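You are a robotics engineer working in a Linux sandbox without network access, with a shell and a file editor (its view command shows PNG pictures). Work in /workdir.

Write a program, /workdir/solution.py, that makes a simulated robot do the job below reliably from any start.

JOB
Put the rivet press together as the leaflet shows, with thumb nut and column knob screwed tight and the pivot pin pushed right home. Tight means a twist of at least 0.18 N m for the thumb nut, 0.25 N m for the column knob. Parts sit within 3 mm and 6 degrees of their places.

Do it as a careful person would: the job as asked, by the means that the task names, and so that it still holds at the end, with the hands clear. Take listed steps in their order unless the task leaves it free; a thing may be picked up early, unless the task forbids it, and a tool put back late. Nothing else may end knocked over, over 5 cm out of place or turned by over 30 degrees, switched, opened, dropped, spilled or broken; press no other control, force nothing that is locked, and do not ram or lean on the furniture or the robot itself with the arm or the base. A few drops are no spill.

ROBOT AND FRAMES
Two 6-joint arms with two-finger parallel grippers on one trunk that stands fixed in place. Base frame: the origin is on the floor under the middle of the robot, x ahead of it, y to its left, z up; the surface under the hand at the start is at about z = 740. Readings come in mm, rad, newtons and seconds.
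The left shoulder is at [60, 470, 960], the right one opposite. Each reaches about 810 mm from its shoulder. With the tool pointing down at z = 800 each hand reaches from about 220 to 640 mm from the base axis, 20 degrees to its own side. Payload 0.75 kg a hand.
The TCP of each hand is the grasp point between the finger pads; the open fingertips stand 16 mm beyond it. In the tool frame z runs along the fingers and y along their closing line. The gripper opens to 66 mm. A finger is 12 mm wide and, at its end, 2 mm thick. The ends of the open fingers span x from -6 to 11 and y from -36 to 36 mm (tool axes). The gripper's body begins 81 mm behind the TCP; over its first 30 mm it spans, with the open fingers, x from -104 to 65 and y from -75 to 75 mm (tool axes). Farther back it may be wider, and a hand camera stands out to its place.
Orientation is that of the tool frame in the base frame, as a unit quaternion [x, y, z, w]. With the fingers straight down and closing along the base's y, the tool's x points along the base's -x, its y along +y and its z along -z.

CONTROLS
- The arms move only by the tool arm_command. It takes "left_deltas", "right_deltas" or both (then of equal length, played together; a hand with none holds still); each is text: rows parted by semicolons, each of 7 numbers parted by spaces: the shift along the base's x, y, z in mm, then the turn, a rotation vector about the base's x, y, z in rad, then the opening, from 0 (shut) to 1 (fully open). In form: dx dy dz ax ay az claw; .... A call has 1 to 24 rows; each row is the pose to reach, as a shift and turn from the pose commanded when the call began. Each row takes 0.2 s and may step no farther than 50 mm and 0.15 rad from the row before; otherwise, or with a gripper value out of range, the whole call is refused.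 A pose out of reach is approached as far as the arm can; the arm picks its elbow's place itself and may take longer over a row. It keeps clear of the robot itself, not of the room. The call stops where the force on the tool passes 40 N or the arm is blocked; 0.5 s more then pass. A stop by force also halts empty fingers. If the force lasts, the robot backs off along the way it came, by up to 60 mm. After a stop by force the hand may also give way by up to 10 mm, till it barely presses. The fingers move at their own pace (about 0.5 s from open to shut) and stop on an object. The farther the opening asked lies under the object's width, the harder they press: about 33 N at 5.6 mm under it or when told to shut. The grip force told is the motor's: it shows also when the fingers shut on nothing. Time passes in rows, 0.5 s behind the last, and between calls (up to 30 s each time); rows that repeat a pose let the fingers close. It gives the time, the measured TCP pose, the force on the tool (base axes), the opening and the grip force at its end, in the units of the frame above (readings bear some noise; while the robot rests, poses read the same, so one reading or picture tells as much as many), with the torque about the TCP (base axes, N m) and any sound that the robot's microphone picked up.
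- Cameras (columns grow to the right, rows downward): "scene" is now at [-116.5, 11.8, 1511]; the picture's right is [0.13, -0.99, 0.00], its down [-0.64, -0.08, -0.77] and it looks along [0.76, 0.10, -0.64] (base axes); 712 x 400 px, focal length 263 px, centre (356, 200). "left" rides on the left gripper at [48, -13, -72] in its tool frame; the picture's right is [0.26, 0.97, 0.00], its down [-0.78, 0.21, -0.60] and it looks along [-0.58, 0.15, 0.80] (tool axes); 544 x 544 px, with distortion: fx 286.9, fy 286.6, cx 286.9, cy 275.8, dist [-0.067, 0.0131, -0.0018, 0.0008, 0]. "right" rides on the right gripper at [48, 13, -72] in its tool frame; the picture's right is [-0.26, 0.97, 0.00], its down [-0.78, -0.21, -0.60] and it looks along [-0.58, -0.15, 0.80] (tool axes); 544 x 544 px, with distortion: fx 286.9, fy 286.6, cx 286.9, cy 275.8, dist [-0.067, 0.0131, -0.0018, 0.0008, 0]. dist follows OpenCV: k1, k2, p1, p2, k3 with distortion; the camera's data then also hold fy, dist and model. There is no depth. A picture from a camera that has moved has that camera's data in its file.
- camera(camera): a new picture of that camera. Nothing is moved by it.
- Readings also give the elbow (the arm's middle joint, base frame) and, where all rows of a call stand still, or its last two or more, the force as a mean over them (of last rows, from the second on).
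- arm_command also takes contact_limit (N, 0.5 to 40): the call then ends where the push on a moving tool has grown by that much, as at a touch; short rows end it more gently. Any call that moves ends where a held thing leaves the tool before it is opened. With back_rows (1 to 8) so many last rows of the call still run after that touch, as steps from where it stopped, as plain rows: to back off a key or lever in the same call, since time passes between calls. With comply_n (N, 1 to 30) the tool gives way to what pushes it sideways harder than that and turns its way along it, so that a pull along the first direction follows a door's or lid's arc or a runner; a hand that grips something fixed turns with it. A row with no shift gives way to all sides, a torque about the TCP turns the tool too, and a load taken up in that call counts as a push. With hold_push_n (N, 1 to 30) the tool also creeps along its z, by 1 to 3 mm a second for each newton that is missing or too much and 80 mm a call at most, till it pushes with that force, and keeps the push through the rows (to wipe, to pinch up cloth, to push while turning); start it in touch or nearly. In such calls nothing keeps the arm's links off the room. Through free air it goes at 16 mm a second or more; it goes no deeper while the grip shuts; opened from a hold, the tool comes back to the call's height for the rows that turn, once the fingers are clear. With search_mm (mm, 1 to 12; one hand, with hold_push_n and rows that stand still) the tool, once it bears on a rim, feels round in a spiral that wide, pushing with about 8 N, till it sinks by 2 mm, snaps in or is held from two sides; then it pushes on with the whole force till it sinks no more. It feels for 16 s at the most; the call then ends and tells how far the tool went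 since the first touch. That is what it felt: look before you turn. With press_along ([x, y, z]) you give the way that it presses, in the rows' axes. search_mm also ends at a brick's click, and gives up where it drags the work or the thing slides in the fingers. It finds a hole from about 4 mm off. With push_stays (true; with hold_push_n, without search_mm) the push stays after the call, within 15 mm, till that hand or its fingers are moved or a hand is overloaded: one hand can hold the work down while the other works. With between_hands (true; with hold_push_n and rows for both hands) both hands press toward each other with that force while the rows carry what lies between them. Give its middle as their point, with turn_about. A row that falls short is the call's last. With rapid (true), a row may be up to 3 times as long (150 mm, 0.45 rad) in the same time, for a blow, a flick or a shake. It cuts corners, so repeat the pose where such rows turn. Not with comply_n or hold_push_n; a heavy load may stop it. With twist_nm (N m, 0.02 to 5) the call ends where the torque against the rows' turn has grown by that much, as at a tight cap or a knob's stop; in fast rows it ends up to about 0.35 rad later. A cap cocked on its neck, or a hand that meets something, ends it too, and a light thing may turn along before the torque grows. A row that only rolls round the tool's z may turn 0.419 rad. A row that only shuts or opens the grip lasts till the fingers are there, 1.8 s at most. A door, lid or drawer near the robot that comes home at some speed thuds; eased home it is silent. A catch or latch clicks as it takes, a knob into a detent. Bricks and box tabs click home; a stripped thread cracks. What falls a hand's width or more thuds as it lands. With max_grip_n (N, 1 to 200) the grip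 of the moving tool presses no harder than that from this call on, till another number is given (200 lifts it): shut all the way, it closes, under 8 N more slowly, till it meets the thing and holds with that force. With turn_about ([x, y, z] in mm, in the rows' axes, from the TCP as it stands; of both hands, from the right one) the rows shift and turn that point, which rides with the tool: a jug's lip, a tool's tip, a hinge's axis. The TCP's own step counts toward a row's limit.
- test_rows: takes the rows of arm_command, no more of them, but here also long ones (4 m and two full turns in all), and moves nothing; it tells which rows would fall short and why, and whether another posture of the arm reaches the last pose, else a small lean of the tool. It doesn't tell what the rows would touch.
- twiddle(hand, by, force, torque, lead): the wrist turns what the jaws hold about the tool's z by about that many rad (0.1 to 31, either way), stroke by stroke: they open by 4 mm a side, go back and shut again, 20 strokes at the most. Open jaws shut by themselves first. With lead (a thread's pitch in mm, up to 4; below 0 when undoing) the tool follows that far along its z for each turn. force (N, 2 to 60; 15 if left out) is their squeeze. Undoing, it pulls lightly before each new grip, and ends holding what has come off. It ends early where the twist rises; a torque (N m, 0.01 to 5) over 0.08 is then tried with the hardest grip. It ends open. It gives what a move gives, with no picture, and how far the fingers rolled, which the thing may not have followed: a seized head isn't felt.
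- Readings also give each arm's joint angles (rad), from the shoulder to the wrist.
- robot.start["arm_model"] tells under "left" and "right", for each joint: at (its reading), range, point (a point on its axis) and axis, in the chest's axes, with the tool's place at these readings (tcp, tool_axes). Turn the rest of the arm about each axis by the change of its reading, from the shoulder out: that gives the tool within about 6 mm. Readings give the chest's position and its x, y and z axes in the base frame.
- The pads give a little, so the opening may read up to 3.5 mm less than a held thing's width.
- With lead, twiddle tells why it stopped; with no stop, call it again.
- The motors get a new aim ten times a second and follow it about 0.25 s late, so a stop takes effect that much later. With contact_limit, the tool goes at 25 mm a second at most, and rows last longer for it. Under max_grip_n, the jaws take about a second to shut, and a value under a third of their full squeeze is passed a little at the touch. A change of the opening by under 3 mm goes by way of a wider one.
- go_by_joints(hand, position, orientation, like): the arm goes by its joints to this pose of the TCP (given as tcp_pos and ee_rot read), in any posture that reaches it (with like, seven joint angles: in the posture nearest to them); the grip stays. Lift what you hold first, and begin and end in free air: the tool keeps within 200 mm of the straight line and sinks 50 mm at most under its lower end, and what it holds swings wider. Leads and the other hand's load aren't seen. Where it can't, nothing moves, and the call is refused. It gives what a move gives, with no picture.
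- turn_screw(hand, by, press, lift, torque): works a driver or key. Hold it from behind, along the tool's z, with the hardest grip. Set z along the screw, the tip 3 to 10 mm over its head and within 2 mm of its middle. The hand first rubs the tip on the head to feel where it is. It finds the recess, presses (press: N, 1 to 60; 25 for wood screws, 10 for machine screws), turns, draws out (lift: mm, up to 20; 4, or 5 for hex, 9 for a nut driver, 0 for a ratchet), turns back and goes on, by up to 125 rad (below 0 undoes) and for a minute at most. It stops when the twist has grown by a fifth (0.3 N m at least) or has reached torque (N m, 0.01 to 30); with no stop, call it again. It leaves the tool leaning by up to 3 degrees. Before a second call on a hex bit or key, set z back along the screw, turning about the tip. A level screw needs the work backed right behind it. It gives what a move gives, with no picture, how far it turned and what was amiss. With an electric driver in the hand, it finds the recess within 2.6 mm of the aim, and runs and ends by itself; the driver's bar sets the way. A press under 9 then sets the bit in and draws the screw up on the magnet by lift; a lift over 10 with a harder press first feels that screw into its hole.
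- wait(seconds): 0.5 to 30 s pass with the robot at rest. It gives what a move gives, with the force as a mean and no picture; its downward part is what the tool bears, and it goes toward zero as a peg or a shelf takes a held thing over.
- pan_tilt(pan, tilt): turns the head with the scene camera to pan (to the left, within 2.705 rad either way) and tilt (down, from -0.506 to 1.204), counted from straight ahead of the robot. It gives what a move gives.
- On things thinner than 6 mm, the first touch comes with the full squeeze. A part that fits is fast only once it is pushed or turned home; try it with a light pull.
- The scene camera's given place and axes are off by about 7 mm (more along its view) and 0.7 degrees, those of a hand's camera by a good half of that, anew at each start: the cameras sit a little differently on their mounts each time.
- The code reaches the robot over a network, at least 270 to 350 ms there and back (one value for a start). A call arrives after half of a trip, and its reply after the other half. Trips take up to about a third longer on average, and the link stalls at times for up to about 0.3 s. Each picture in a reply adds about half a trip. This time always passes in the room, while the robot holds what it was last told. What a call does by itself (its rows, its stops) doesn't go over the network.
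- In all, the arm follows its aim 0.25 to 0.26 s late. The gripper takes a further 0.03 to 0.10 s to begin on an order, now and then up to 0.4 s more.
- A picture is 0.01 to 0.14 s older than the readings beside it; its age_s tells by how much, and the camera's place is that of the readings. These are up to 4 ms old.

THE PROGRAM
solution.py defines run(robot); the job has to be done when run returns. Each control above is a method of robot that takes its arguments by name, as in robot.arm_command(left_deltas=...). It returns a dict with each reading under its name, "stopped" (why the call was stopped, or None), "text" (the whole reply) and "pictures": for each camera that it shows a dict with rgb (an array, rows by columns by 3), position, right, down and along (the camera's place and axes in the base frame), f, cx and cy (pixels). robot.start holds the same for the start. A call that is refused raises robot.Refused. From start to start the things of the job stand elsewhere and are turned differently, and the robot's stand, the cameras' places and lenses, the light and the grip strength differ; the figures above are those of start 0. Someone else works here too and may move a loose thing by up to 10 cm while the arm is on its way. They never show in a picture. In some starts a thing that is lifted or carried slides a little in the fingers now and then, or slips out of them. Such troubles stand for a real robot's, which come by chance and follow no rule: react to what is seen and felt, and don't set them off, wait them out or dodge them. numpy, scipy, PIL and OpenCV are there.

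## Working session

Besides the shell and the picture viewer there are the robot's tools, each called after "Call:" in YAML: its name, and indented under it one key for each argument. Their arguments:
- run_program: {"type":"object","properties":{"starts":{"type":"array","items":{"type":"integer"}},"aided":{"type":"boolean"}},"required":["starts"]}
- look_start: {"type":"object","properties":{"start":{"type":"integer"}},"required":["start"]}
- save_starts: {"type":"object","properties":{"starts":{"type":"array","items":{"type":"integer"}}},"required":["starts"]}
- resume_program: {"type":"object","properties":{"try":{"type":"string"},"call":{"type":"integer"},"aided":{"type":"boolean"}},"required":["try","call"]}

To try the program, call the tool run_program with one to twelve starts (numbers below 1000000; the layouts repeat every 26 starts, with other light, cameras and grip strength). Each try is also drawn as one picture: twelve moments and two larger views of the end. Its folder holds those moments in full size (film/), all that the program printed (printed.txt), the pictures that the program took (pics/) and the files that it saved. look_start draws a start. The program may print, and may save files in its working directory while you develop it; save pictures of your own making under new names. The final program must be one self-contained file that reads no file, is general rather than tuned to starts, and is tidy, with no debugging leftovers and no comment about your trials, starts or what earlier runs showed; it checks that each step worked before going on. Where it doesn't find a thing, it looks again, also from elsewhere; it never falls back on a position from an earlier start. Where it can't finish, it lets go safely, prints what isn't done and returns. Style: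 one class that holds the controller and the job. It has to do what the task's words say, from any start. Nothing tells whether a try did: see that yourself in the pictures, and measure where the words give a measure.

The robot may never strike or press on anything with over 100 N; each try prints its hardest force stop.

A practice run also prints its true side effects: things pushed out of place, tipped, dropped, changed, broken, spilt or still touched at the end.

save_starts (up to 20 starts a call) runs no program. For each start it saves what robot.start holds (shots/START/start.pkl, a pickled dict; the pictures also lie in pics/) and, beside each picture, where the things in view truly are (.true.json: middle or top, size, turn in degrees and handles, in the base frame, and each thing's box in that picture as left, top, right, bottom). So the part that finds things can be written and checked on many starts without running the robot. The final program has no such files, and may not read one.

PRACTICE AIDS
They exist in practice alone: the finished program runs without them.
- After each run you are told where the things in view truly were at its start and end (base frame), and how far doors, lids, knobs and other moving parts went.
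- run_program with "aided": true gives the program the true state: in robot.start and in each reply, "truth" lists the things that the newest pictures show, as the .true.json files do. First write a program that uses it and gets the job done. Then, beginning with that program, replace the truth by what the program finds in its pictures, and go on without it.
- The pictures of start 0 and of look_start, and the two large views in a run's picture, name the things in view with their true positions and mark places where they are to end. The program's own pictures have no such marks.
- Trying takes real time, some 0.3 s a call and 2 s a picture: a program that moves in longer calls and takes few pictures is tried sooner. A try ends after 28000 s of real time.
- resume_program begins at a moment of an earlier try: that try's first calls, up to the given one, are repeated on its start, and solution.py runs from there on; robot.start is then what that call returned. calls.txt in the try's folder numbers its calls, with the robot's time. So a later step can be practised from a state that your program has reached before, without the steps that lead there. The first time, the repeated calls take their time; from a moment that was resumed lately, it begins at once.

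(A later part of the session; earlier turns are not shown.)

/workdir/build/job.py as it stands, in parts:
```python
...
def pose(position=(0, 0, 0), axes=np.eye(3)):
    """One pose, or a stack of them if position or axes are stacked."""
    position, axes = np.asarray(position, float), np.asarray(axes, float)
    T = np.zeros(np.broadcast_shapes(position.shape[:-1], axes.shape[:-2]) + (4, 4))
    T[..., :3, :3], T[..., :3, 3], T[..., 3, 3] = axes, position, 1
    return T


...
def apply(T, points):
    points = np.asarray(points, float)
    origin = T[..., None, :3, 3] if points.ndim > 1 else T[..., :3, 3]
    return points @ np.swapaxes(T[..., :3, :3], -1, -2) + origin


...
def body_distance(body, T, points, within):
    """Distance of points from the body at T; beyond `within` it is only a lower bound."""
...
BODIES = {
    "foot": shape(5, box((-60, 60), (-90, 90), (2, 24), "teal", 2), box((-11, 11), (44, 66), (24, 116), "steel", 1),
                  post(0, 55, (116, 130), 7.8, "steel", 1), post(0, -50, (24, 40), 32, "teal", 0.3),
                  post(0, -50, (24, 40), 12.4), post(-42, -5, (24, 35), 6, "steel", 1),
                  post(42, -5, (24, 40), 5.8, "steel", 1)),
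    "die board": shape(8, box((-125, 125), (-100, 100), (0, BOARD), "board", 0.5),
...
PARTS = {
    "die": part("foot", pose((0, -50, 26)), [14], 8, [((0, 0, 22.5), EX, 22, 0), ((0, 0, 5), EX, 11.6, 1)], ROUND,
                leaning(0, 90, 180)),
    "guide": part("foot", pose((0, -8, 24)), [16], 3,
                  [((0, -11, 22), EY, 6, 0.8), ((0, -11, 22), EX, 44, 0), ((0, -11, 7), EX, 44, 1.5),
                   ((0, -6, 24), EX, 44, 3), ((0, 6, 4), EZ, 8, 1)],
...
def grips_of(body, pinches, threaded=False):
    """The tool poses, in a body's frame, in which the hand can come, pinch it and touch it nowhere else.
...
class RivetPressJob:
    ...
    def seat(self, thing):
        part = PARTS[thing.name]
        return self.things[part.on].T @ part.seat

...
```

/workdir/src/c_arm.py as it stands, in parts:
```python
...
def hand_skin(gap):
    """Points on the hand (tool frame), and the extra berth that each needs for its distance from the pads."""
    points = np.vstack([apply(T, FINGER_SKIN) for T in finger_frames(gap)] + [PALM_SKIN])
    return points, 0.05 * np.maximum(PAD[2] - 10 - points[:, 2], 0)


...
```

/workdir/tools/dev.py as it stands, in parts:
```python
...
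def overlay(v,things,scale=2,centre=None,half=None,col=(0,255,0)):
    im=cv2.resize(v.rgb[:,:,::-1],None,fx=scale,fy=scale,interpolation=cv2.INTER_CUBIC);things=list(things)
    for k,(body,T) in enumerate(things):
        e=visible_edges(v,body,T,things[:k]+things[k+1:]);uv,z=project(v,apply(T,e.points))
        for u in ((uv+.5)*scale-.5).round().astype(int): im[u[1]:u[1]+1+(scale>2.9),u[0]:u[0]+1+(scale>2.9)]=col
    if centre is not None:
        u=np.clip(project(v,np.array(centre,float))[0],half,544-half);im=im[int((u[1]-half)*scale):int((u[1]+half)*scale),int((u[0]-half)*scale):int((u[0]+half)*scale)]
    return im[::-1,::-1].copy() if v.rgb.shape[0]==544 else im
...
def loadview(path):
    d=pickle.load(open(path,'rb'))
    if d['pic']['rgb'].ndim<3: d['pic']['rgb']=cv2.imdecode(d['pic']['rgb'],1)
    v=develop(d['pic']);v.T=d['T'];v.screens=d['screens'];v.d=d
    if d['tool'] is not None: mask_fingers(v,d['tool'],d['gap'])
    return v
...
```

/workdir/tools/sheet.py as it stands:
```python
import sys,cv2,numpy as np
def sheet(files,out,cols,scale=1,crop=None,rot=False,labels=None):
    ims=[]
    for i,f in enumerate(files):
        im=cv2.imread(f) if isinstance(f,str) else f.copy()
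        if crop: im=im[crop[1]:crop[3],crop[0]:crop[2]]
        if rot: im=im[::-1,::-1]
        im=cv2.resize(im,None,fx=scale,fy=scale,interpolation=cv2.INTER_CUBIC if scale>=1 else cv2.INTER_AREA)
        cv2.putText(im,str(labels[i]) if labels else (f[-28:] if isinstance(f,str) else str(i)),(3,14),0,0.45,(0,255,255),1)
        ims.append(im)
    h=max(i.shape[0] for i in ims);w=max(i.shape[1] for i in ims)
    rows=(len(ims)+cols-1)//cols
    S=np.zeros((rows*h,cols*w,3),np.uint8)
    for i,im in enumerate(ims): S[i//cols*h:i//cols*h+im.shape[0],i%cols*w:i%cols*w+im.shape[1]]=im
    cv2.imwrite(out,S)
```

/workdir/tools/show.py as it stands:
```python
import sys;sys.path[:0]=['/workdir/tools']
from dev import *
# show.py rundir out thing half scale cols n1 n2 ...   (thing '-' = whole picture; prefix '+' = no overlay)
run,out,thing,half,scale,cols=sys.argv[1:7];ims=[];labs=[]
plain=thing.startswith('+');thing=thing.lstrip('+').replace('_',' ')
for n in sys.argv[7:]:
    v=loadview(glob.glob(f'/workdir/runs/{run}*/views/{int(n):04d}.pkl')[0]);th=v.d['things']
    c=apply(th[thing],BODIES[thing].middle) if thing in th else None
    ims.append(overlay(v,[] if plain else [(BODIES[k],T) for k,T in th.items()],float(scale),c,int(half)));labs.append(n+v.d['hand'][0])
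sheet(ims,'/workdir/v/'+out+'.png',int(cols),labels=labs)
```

View /workdir/v/a.png

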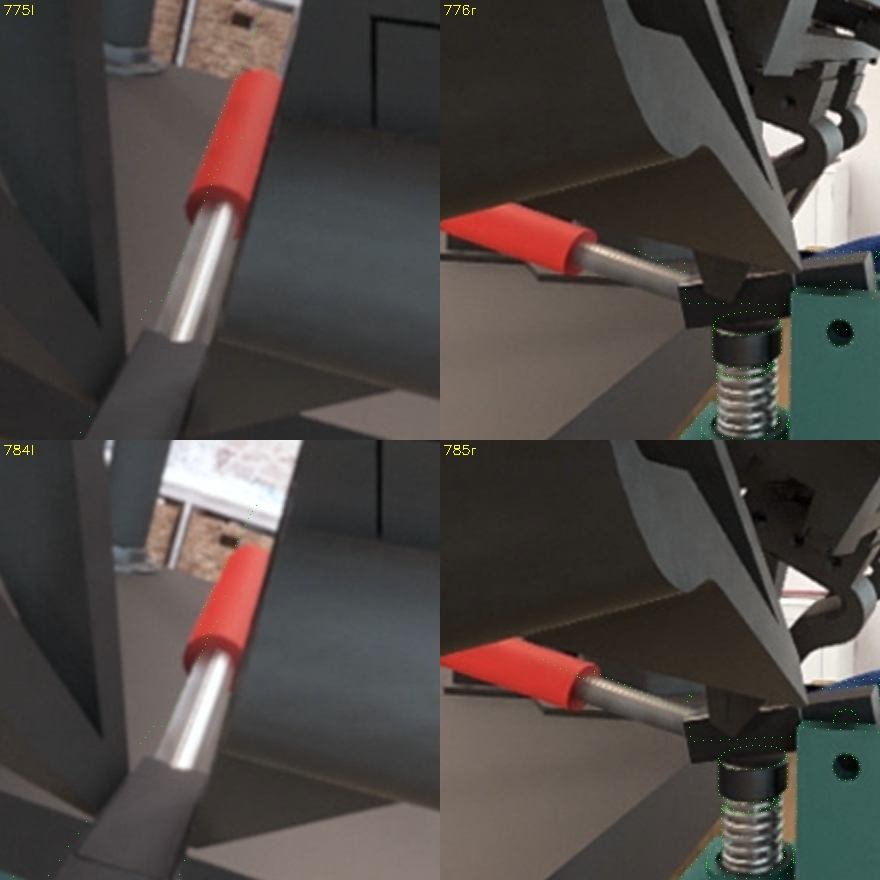

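```bash
cd /workdir; awk '$1>=660 && $1<=717' runs/046_start74/out.txt | grep -v "CHECK\| look" | cut -c1-180; cat /tmp/q4.py; python3 /tmp/q4.py 046_start74 lever 717 745 776 857; grep -h -A3 "PLAN lever" runs/046_*/out.txt | grep -E "PLAN" | cut -c1-120
```

```text
 664  1431 SEATED ram [0.8 0.4 -0.0 | -0.1 -0.3 44.5] [270.0, 129.0] z[808.0, 898.0] y119.0 t0
 664  1431 PLAN lever 7.9 ['r w14 ->(295,-76) up0 tilt0', 'l w14 ->(241,131) up0 tilt0']
 664  1431 PICK lever r w14 ->(295,-76) up0 tilt0 [524.0, -245.0] z[749.0, 822.0] y-99.0 t0
 675  1459 gap 13.8 inhand [-0.1 -0.6 1.2 | -0.1 -0.1 -0.1] F [-0.3 -0.8 -5.2]
 684  1477 take over right
 686  1478 PUT lever [2.9 3.6 -0.2 | -0.2 0.4 -1.5] [293.0, -71.0] z[713.0, 817.0] y-1.0 t11
 686  1478 PLAN lever 4.1 ['l w14 ->(241,131) up0 tilt10']
 686  1478 PICK lever l w14 ->(241,131) up0 tilt10 [293.0, -71.0] z[713.0, 817.0] y-1.0 t11
 695  1499 gap 13.4 inhand [0.1 -0.9 1.7 | -0.4 -0.4 -0.2] F [ 1.  -2.4 -4.6]
 698  1513 watch from [  25.7 -205.8   35.5]
 698  1513 q [-0.9  0.2  1.6 -0.2  1.4  2.3]
 700  1513     (32.7 [-0.8  1.7 -0. ]) true (915.0, 1) h 33.3 miss [-1.1  1.6 -0. ] turn [-0.4  0.  -0.3] F [-0.6  0.6 -1.3] gap 13.4
 704  1518     (25.5 [ 0.5 -0.2  0. ]) true (907.0, 1) h 25.6 miss [ 0.3 -0.   0. ] turn [-0.1 -0.  -0.5] F [-0.9  1.  -1.3] gap 13.4
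 705  1521     pre-rub h 23.3 miss [0.5 0.  0. ] turn [ 0.   0.1 -0.4] F [ 0.5 -0.3 -1.2] gap 13.4
 706  1527     rubbed h 18.0 miss [-0.3  0.4 -0. ] turn [ 0.8  0.5 -0.5] F [ 0.5  0.7 -1.5] gap 13.4
 708  1527     (18.0 [-0.3  0.4 -0. ]) true (900.0, 2) h 17.4 miss [-0.3  0.8 -0. ] turn [-0.9  1.1  0.7] F [ 0.5  0.7 -1.5] gap 13.4
 708  1527 enter 24 True
 713  1533     (5.8 [ 0.1 -0.5  0. ]) true (886.0, 2) h 6.8 miss [ 0.4 -0.1  0. ] turn [-2.  -0.5  0.2] F [-1.   2.  17.4] gap 13.4
 713  1533     pre-rub h 6.8 miss [ 0.4 -0.1  0. ] turn [-2.  -0.5  0.2] F [-1.   2.  17.4] gap 13.4
 714  1540     rubbed h 6.8 miss [ 0.3 -0.5  0. ] turn [-1.9 -0.4  0.7] F [ 0.6 -1.   9. ] gap 13.4
 717  1542     (6.7 [ 0.2 -0.4  0. ]) true (887.0, 3) h 7.2 miss [0.5 0.3 0. ] turn [-1.  -0.3  0.5] F [-2.7  4.8 10.7] gap 13.4
 717  1542     pre-rub h 7.2 miss [0.5 0.3 0. ] turn [-1.  -0.3  0.5] F [-2.7  4.8 10.7] gap 13.4
import sys;sys.path[:0]=["/workdir/tools"]
from dev import *
run=sys.argv[1];name=sys.argv[2]
for n in sys.argv[3:]:
    d=pickle.load(open(glob.glob(f'runs/{run}/views/{int(n):04d}.pkl')[0],'rb'));T=d['tool'];p,b=hand_skin(d['gap']);out=[]
    for k,P in d['things'].items():
        dd=body_distance(BODIES[k],P,apply(T,p),40)
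        if dd.min()<15 and k!=name: out.append('%s %.1f at %s'%(k,dd.min(),p[dd.argmin()]))
    print(n,d['hand'],'pad in part',apply(inverse(d['things'][name])@T,PAD),'tilt %.0f'%(angle_between(T[:3,2],-d['things'][name][:3,2])/DEG),out)
717 right pad in part [98.1 90.1 56.7] tilt 53 []
745 right pad in part [97.  88.1 46.9] tilt 53 []
776 right pad in part [96.1 95.9 48.8] tilt 54 []
857 right pad in part [97.7 88.7 77.4] tilt 43 []
 697  1440 PLAN lever 4.2 ['r w14 ->(246,-146) up0 tilt0']
 537  1102 PLAN lever 4.2 ['r w14 ->(244,-135) up0 tilt0']
 525  1099 PLAN lever 8.0 ['r w14 ->(295,-76) up0 tilt0', 'l w14 ->(242,143) up1 tilt9']
 546  1146 PLAN lever 4.1 ['l w14 ->(242,143) up1 tilt9']
 849  1849 PLAN lever 7.8 ['r w14 ->(295,-51) up0 tilt10', 'l w14 ->(247,145) up0 tilt0']
 870  1895 PLAN lever 3.9 ['l w14 ->(247,145) up0 tilt0']
 605  1246 PLAN lever 7.9 ['r w14 ->(295,-76) up0 tilt0', 'l w14 ->(244,143) up0 tilt0']
 625  1285 PLAN lever 4.3 ['l w14 ->(244,143) up0 tilt10']
 690  1518 PLAN lever 8.0 ['r w14 ->(295,-76) up0 tilt0', 'l w14 ->(240,143) up0 tilt10']
 712  1566 PLAN lever 4.1 ['l w14 ->(240,143) up0 tilt10']
 593  1242 PLAN lever 4.2 ['r w14 ->(243,-144) up0 tilt0']
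 544  1126 PLAN lever 4.3 ['r w14 ->(246,-140) up0 tilt0']
 655  1375 PLAN lever 5.1 ['r w14 ->(231,-124) up1 tilt11']
 664  1431 PLAN lever 7.9 ['r w14 ->(295,-76) up0 tilt0', 'l w14 ->(241,131) up0 tilt0']
 686  1478 PLAN lever 4.1 ['l w14 ->(241,131) up0 tilt10']
 828  1764 PLAN lever 5.0 ['l w14 ->(241,125) up0 tilt10']
 739  1439 PLAN lever 4.4 ['r w14 ->(252,-91) up1 tilt1']
```

```bash
cd /workdir; python3 /tmp/q4.py 046_start74 lever 703 712 716 744 775 856; cat > /tmp/q12.py <<'EOF'
import sys;sys.path[:0]=["/workdir/tools"]
from dev import *
# clearance of each lever grip against the head when seated
g=grips_of(BODIES['lever'],PARTS['lever'].pinches)
for T in g.T:
    W=PARTS['lever'].seat@T
    if W[2,2]>-.5: continue
    o=[]
    for gap in(13.6,27.6):
        p,b=hand_skin(gap);d=body_distance(BODIES['head'],pose(),apply(W,p),40);d2=body_distance(BODIES['ram'],PARTS['ram'].seat,apply(W,p),40)
        o.append('head %.1f (%.1f) at %s ram %.1f'%(d.min(),(d-b).min(),p[d.argmin()],d2.min()))
    print('z',W[:3,2],'x',W[:3,0],*o)
EOF
python3 /tmp/q12.py; python3 tools/show.py 046_start74 a head 60 4 2 717 745
```

```text
703 left pad in part [ 0.4 31.1 16.3] tilt 10 []
712 left pad in part [ 0.5 31.  16.7] tilt 11 ['ram 9.6 at [ 7.6  6.7 16.5]']
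716 left pad in part [ 0.6 31.  16.2] tilt 12 ['ram 9.9 at [ 7.6  6.7 16.5]']
744 left pad in part [ 0.5 30.2 16.1] tilt 16 []
775 left pad in part [ 0.6 29.1 17.2] tilt 25 ['ram 10.6 at [ 7.6  6.8 16.5]']
856 left pad in part [-0.  30.2 18. ] tilt 14 ['head 10.1 at [-9.3 -9.9 -2.2]', 'ram 4.3 at [-2.2  6.8 16.5]']
z [ 0.  -0.9 -0.5] x [ 0.   0.5 -0.9] head -1.4 (-2.1) at [ 11.9  10.  -12.7] ram 3.8 head 1.0 (0.3) at [ 11.9  17.  -12.7] ram 4.6
z [ 0.  -0.8 -0.6] x [ 0.   0.6 -0.8] head 1.3 (0.6) at [ 12.9  10.  -11.4] ram 3.7 head 1.6 (0.9) at [ 12.9  17.  -11.4] ram 4.2
z [ 0.  -0.6 -0.8] x [ 0.   0.8 -0.6] head 5.7 (5.0) at [ 12.9  10.  -11.4] ram 3.7 head 5.8 (5.1) at [ 12.9  17.  -11.4] ram 4.1
z [ 0.  -0.5 -0.9] x [ 0.   0.9 -0.5] head 9.1 (8.7) at [11.9  9.4 -6.5] ram 4.0 head 9.1 (8.7) at [11.9 16.4 -6.5] ram 4.3
z [ 0.  -0.3 -0.9] x [ 0.   0.9 -0.3] head 12.5 (12.1) at [11.6  9.2 -4.8] ram 4.4 head 12.5 (12.1) at [11.6 16.2 -4.8] ram 4.7
z [ 0.  -0.2 -1. ] x [ 0.   1.  -0.2] head 15.3 (15.1) at [11.   8.9 -1.5] ram 5.0 head 15.3 (15.1) at [11.  15.9 -1.5] ram 5.3
z [ 0.  0. -1.] x [0. 1. 0.] head 17.4 (17.4) at [10.1  8.3  3.4] ram 5.8 head 17.4 (17.4) at [10.1 15.3  3.4] ram 6.0
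z [ 0.   0.2 -1. ] x [0.  1.  0.2] head 18.9 (18.9) at [9.5 7.9 6.7] ram 5.0 head 18.9 (18.9) at [ 9.5 14.9  6.7] ram 6.2
z [ 0.   0.3 -0.9] x [0.  0.9 0.3] head 18.5 (18.5) at [ 7.6  6.8 16.5] ram 4.4 head 18.5 (18.5) at [ 7.6 13.8 16.5] ram 5.4
z [ 0.   0.5 -0.9] x [0.  0.9 0.5] head 18.1 (18.1) at [ 7.6  6.8 16.5] ram 4.0 head 18.1 (18.1) at [ 7.6 13.8 16.5] ram 4.8
z [ 0.   0.6 -0.8] x [0.  0.8 0.6] head 18.0 (18.0) at [ 7.6  6.8 16.5] ram 3.7 head 18.0 (18.0) at [ 7.6 13.8 16.5] ram 4.4
z [ 0.   0.3 -0.9] x [ 0.  -0.9 -0.3] head 18.3 (18.3) at [-5.4  9.1  8.2] ram 4.4 head 18.3 (18.3) at [-5.4 16.1  8.2] ram 5.4
z [ 0.   0.2 -1. ] x [ 0.  -1.  -0.2] head 16.9 (16.9) at [-6.9  9.4  4. ] ram 5.0 head 16.9 (16.9) at [-6.9 16.4  4. ] ram 6.0
z [ 0.  0. -1.] x [ 0. -1.  0.] head 14.7 (14.6) at [-8.5  9.8 -0.1] ram 5.8 head 14.7 (14.6) at [-8.5 16.8 -0.1] ram 6.0
z [ 0.  -0.2 -1. ] x [ 0.  -1.   0.2] head 11.9 (11.7) at [-9.3  9.8 -2.2] ram 5.0 head 11.9 (11.7) at [-9.3 16.8 -2.2] ram 5.3
z [ 0.  -0.3 -0.9] x [ 0.  -0.9  0.3] head 9.0 (8.8) at [-9.3  9.8 -2.2] ram 4.4 head 9.1 (8.9) at [-9.3 16.8 -2.2] ram 4.7
z [ 0.  -0.5 -0.9] x [ 0.  -0.9  0.5] head 5.9 (5.3) at [-12.5  10.6 -10.5] ram 4.0 head 6.1 (5.5) at [-12.5  17.6 -10.5] ram 4.3
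z [ 0.  -0.6 -0.8] x [ 0.  -0.8  0.6] head 1.5 (0.9) at [-12.5  10.6 -10.5] ram 3.7 head 2.2 (1.6) at [-12.5  17.6 -10.5] ram 4.1
z [ 0.  -0.8 -0.6] x [ 0.  -0.6  0.8] head -2.4 (-3.0) at [-12.5  10.6 -10.5] ram 3.7 head 1.6 (1.0) at [-12.5  17.6 -10.5] ram 4.2
z [ 0.  -0.9 -0.5] x [ 0.  -0.5  0.9] head -3.9 (-5.4) at [-19.6  12.1 -29.2] ram 3.8 head 1.6 (1.0) at [-12.5  17.6 -10.5] ram 4.6
```

View /workdir/v/a.png

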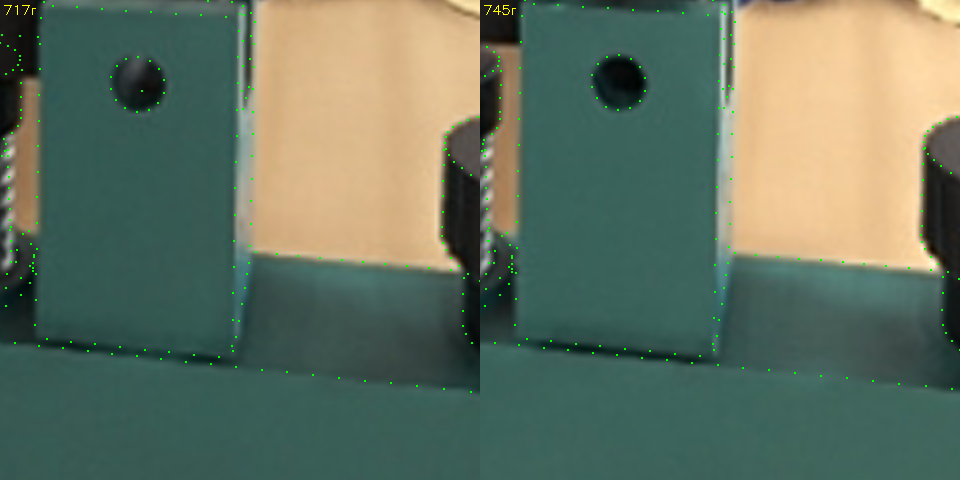

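```bash
cd /workdir; cat > /tmp/z1.py <<'EOF'
import sys;sys.path[:0]=['/workdir/tools']
from dev import *
run,thing,x,y,z,half,scale,cols=sys.argv[1:9];ims=[];labs=[]
for n in sys.argv[9:]:
    v=loadview(glob.glob(f'/workdir/runs/{run}*/views/{int(n):04d}.pkl')[0]);th=v.d['things']
    v.rgb=(255*(v.rgb/255.)**.65).astype(np.uint8)
    ims.append(overlay(v,[(BODIES[k],T) for k,T in th.items()],float(scale),apply(th[thing.replace('_',' ')],(float(x),float(y),float(z))),int(half)));labs.append(n+v.d['hand'][0])
sheet(ims,'/workdir/v/a.png',int(cols),labels=labs)
EOF
python3 /tmp/z1.py 046_start74 head 0 -30 80 55 4.4 2 713 725 745 857
```

```text
(no output)
```

View /workdir/v/a.png

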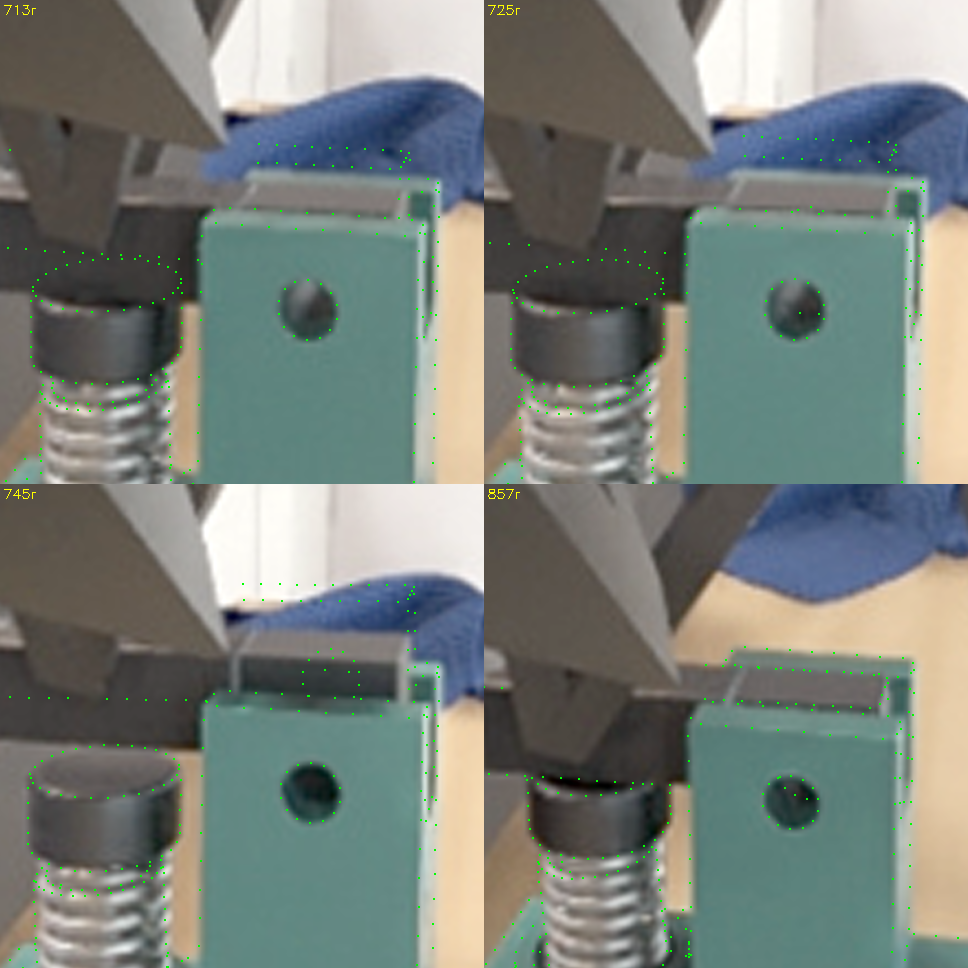

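```bash
cd /workdir; awk '$1>=686 && $1<=717' runs/046_start74/out.txt | grep " look" | cut -c1-200;  python3 tools/show.py 046_start74 a - 272 1 3 695 699 700 703 704 708
```

```text
 686  1478 look r [-0.1 0.7 -0.1 | -0.2 -0.2 0.1] lever:0.52/1.8 guide:0.75/1.4 foot:0.40/2.5 thumbn:0.75/1.2 head:0.82/2.2 spacer:0.83/0.9 !ram:0.70/1.3 die:0.57/0.6
 689  1488 look l [0.0 0.0 0.0 | 0.0 0.0 0.0] !lever:0.33/1.5
 691  1492 look l [0.1 -0.1 -0.1 | 0.0 -0.0 -0.1] lever:0.65/1.2
 695  1499 look l [0.0 -0.0 -0.0 | 0.0 0.0 -0.0] lever:0.76/0.4
 699  1513 look l [-0.1 0.1 0.3 | -0.1 0.2 -0.1] lever:0.48/2.2 head:0.57/1.0 ram:0.74/0.6 !foot:0.83/1.5 !guide:0.85/1.1 thumbn:0.47/1.6
 700  1513 look r [-0.6 0.1 0.4 | -0.2 -0.0 0.0] head:0.72/1.0 foot:0.68/1.9 !lever:0.24/1.3 ram:0.77/1.3 knob:0.81/0.9 guide:0.73/2.1 spacer:0.72/1.4 spring:0.66/0.9 die:0.76/2.3
 703  1518 look l [-0.1 0.0 -0.0 | 0.1 -0.0 0.0] lever:0.42/0.7 head:0.52/0.8 ram:0.69/0.3 !foot:0.84/0.6 !guide:0.82/2.2 thumbn:0.51/1.3
 704  1518 look r [-0.1 -0.2 -0.0 | -0.0 0.0 -0.1] head:0.76/0.5 foot:0.66/1.1 !lever:0.29/0.6 ram:0.72/0.8 knob:0.80/0.6 guide:0.74/1.4 spacer:0.69/0.3 spring:0.67/0.6 die:0.77/1.5
 707  1527 look l [-0.1 -0.0 -0.0 | -0.0 0.0 -0.1] lever:0.54/2.2 head:0.55/0.8 ram:0.65/0.4 !foot:0.85/0.4 !guide:0.81/1.3 thumbn:0.62/1.0
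 708  1527 look r [-0.0 -0.1 -0.0 | 0.0 0.0 -0.0] head:0.76/1.3 foot:0.67/1.0 !lever:0.24/0.8 ram:0.68/0.8 knob:0.80/0.6 guide:0.79/0.9 spacer:0.71/0.2 spring:0.67/0.6 die:0.81/1.4
 712  1533 look l [-0.1 0.0 0.1 | -0.0 0.1 -0.0] lever:0.60/1.7 head:0.62/1.1 ram:0.72/0.3 !foot:0.83/0.6 !guide:0.70/0.8 thumbn:0.62/0.7
 713  1533 look r [0.0 -0.0 -0.0 | 0.0 0.0 -0.0] head:0.78/1.8 !lever:0.22/1.6 foot:0.66/0.6 ram:0.57/0.3 knob:0.78/0.7 guide:0.77/0.7 spacer:0.69/0.8 spring:0.68/0.3 die:0.82/1.2
 716  1542 look l [0.0 -0.0 -0.0 | -0.0 0.0 -0.0] lever:0.59/0.8 head:0.67/0.9 ram:0.77/0.3 !foot:0.76/1.2 !guide:0.87/0.7 thumbn:0.66/0.6
 717  1542 look r [0.0 -0.0 -0.0 | -0.0 0.0 0.0] head:0.79/1.3 !lever:0.26/1.9 foot:0.65/1.1 ram:0.58/0.8 knob:0.80/0.6 guide:0.80/0.6 spacer:0.67/0.5 spring:0.67/0.9 die:0.81/1.3
```

View /workdir/v/a.png

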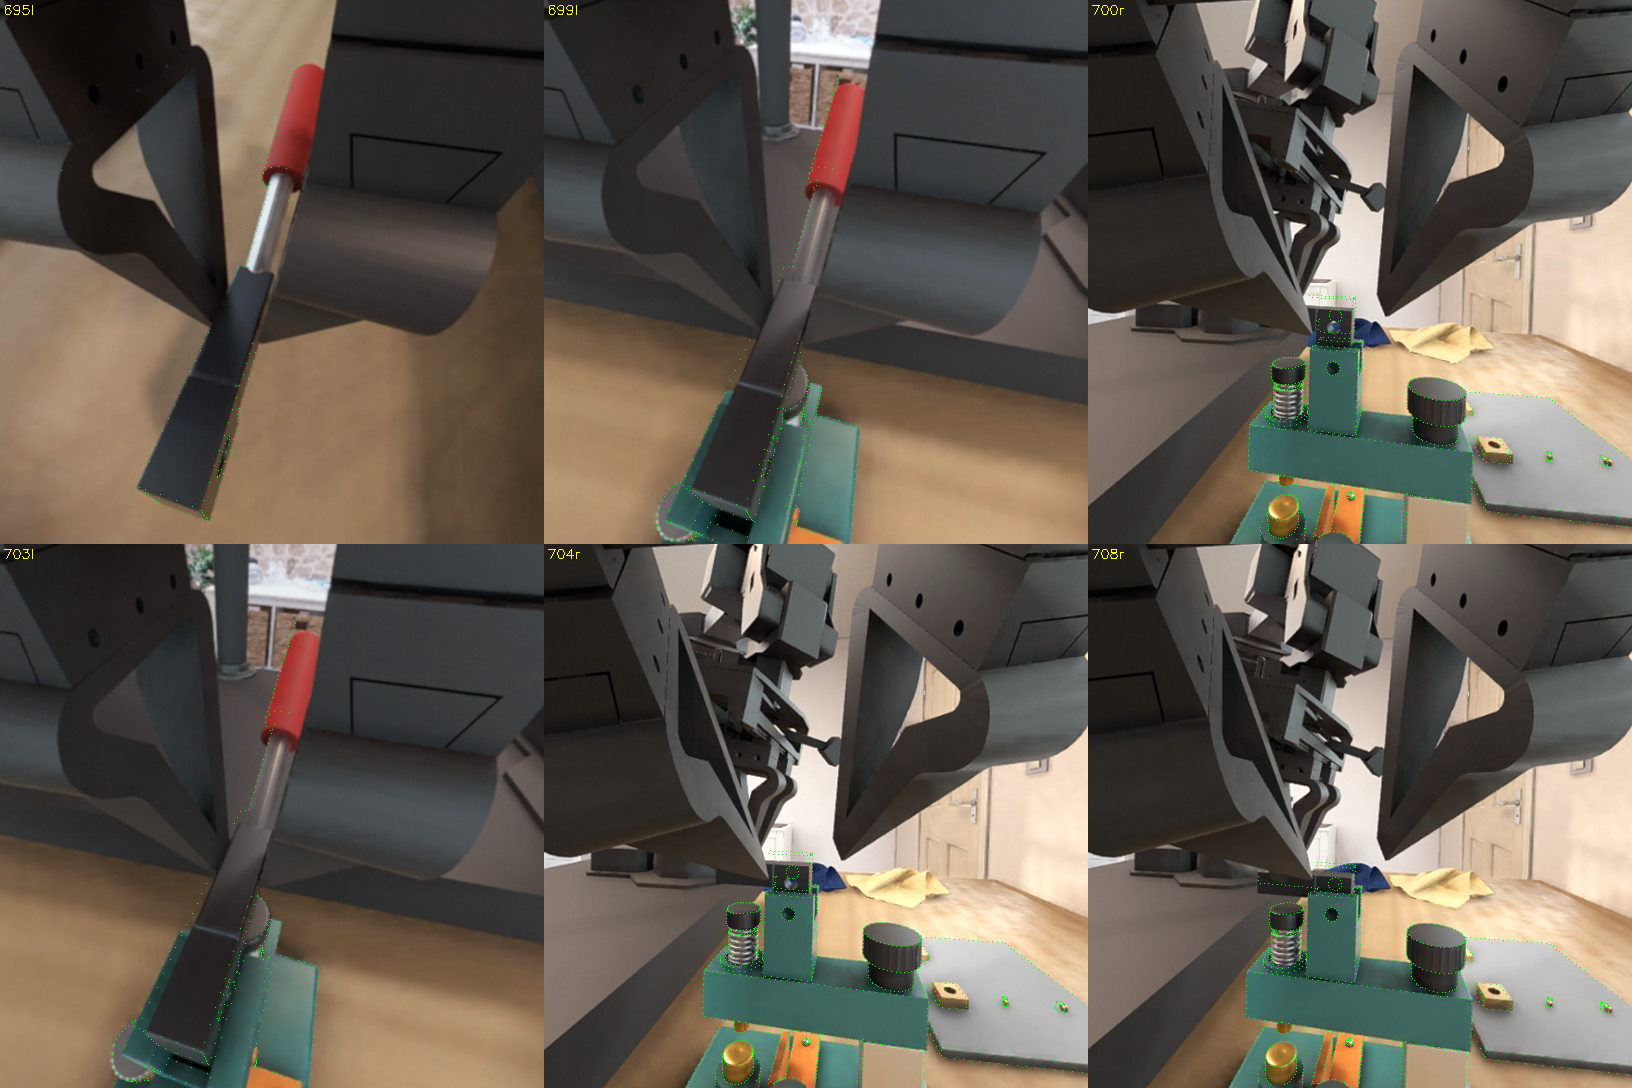

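```bash
cd /workdir; sed -n '/^def edge_maps/,$p' src/b_see.py
```

```text
def edge_maps(view, blur):
    """For each of 12 edge directions, how near an edge of that direction each pixel is (0 to 1)."""
    if blur not in view.maps:
        maps = []
        size = 2 * int(blur) + 1
        for a in np.arange(12) * np.pi / 12:
            g = crosswise(view.tensor, np.float32(np.cos(a)), np.float32(np.sin(a))) ** 2
            g = g / (g + 36) * view.clear
            if size > 1:
                g = cv2.dilate(g, cv2.getStructuringElement(cv2.MORPH_ELLIPSE, (size, size)))
            maps.append((255 * cv2.GaussianBlur(g, (0, 0), 0.5 + 0.5 * blur)).astype(np.uint8))
        view.maps[blur] = np.array(maps)
    return view.maps[blur]


def direction_bins(normal):
    return np.rint(np.arctan2(normal[:, 1], normal[:, 0]) / np.pi * 12).astype(int) % 12


def hidden_by(body, T, eye, points, slack=1.5):
    """Which points the body at T hides from the eye."""
    rays = points - eye
    length = np.linalg.norm(rays, axis=1)
    to_body = apply(T, body.middle) - eye
    along = rays @ to_body / length
    near = (to_body @ to_body - along ** 2 < body.radius ** 2) & (along - body.radius < length)
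    hidden = np.zeros(len(points), bool)
    if near.any():
        depth = first_hit(body, apply(inverse(T), eye), rays[near] @ T[:3, :3])[0]
        hidden[near] = depth < 1 - slack / length[near]
    return hidden


def in_the_open(eye, points, others, screens):
    """Which points no (body, pose) of others and no (solid, pose) of screens hides from the eye."""
    free = np.ones(len(points), bool)
    for body, T in others:
        if free.any():
            free[free] = ~hidden_by(body, T, eye, points[free])
    for screen, T in screens:
        if free.any():
            back = inverse(T)
            free[free] = ~behind_solid(screen, apply(back, eye), apply(back, points[free]), 1.5)
    return free


def visible_edges(view, body, T, others=()):
    """The body's edge points (in its own frame) that the view shows, given other (body, pose) pairs."""
    eye = view.T[:3, 3]
    points, tangents, out, owner, rim = outline(body, apply(inverse(T), eye))
    world = apply(T, points)
    keep = in_sight(view, *project(view, world))
    keep[keep] = in_the_open(eye, world[keep], others, view.screens)
    return Record(points=points[keep], tangents=tangents[keep], out=out[keep], owner=owner[keep], rim=rim[keep],
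                  weight=np.where(rim[keep], 1.0, 0.6), share=keep.mean() if len(keep) else 0.0)


def edge_scores(view, edges, poses, blur):
    """How well edge points match the picture if their body stands at each of several like poses."""
    pick = np.linspace(0, len(edges.points) - 1, min(len(edges.points), 120)).astype(int)
    T = poses[0]
    bins = direction_bins(trace(view, apply(T, edges.points[pick]), edges.tangents[pick] @ T[:3, :3].T)[2])
    pixels = np.rint(project(view, apply(poses, edges.points[pick]))[0]).astype(int)
    height, width = view.clear.shape
    values = edge_maps(view, blur)[bins, pixels[..., 1].clip(0, height - 1), pixels[..., 0].clip(0, width - 1)]
    return values @ edges.weight[pick] / 255


def pixel_doubt(view, edges, T, cov):
    """How many pixels the edges may lie off, if the body's pose has this covariance."""
    points = apply(T, edges.points)
    slope = trace(view, points, edges.tangents @ T[:3, :3].T)[3]
    J = np.c_[slope, cross(points - T[:3, 3], slope)]
    return float(np.sqrt(((J @ cov) * J).sum(1).mean()))


def hunt(sights, T, cov, doubt):
    """The nudge of T, drawn from cov, that lays the edges of (view, edges) pairs best on the pictures."""
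    random = np.random.default_rng(0)
    root = np.linalg.cholesky(cov + 1e-12 * np.eye(6))
    best, scale = np.zeros((1, 6)), 1.3
    while doubt * scale > 1:
        draws = np.vstack([best, best[random.integers(len(best), size=1500)] + scale * random.normal(size=(1500, 6))])
        blur = min((1, 2, 4, 8), key=lambda b: abs(b - doubt * scale / 4))
        poses = nudged(T, draws @ root.T)
        score = sum(edge_scores(view, edges, poses, blur) for view, edges in sights)
        score /= sum(min(len(edges.points), 120) for _, edges in sights)
        best = draws[np.argsort(0.002 * (draws ** 2).sum(1) - score)[:25]]
        scale *= 0.4
    return root @ best[0]


def fit_pose(views, body, start, cov, others=()):
    """The pose of a body, near start by cov, that fits the edges in the views; None if they hardly show it."""
    def sights_at(T):
        sights = [(view, visible_edges(view, body, T, others)) for view in views]
        return [(view, edges) for view, edges in sights if len(edges.points) > 10]

    T, sights = start, sights_at(start)
    if not sights:
        return None
    doubt = max(pixel_doubt(view, edges, T, cov) for view, edges in sights)
    if doubt > 1.2:
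        T = nudged(T, hunt(sights, T, cov, doubt))
    prior = np.linalg.inv(cov)
    for spread in (3, 2, 2, 1.4, 1.4, 1, 1)[0 if doubt > 8 else 1:]:
        A, b = prior.copy(), prior @ difference(start, T)
        found = expected = 0.0
        sights = sights_at(T)
        for view, edges in sights:
            points = apply(T, edges.points)
            pixels, depth, normal, slope = trace(view, points, edges.tangents @ T[:3, :3].T)
            offset, trust = edge_offsets(view, pixels, normal, spread)
            J = np.c_[slope, cross(points - T[:3, 3], slope)]
            blur = (0.6 * spread) ** 2 + (0.25 * view.f[0] / depth) ** 2
            weight = trust * edges.weight / blur * min(0.7, 50 / len(points))
            A += J.T @ (J * weight[:, None])
            b += J.T @ (weight * offset)
            found += trust @ edges.weight
            expected += edges.weight.sum()
        if not sights:
            return None
        T = nudged(T, np.linalg.solve(A, b))
    step = difference(T, start)
    return Record(T=T, step=step, cov=np.linalg.inv(A), match=found / expected, amount=expected, doubt=doubt,
                  surprise=float(np.sqrt(step @ prior @ step)), share=max(edges.share for _, edges in sights))
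```

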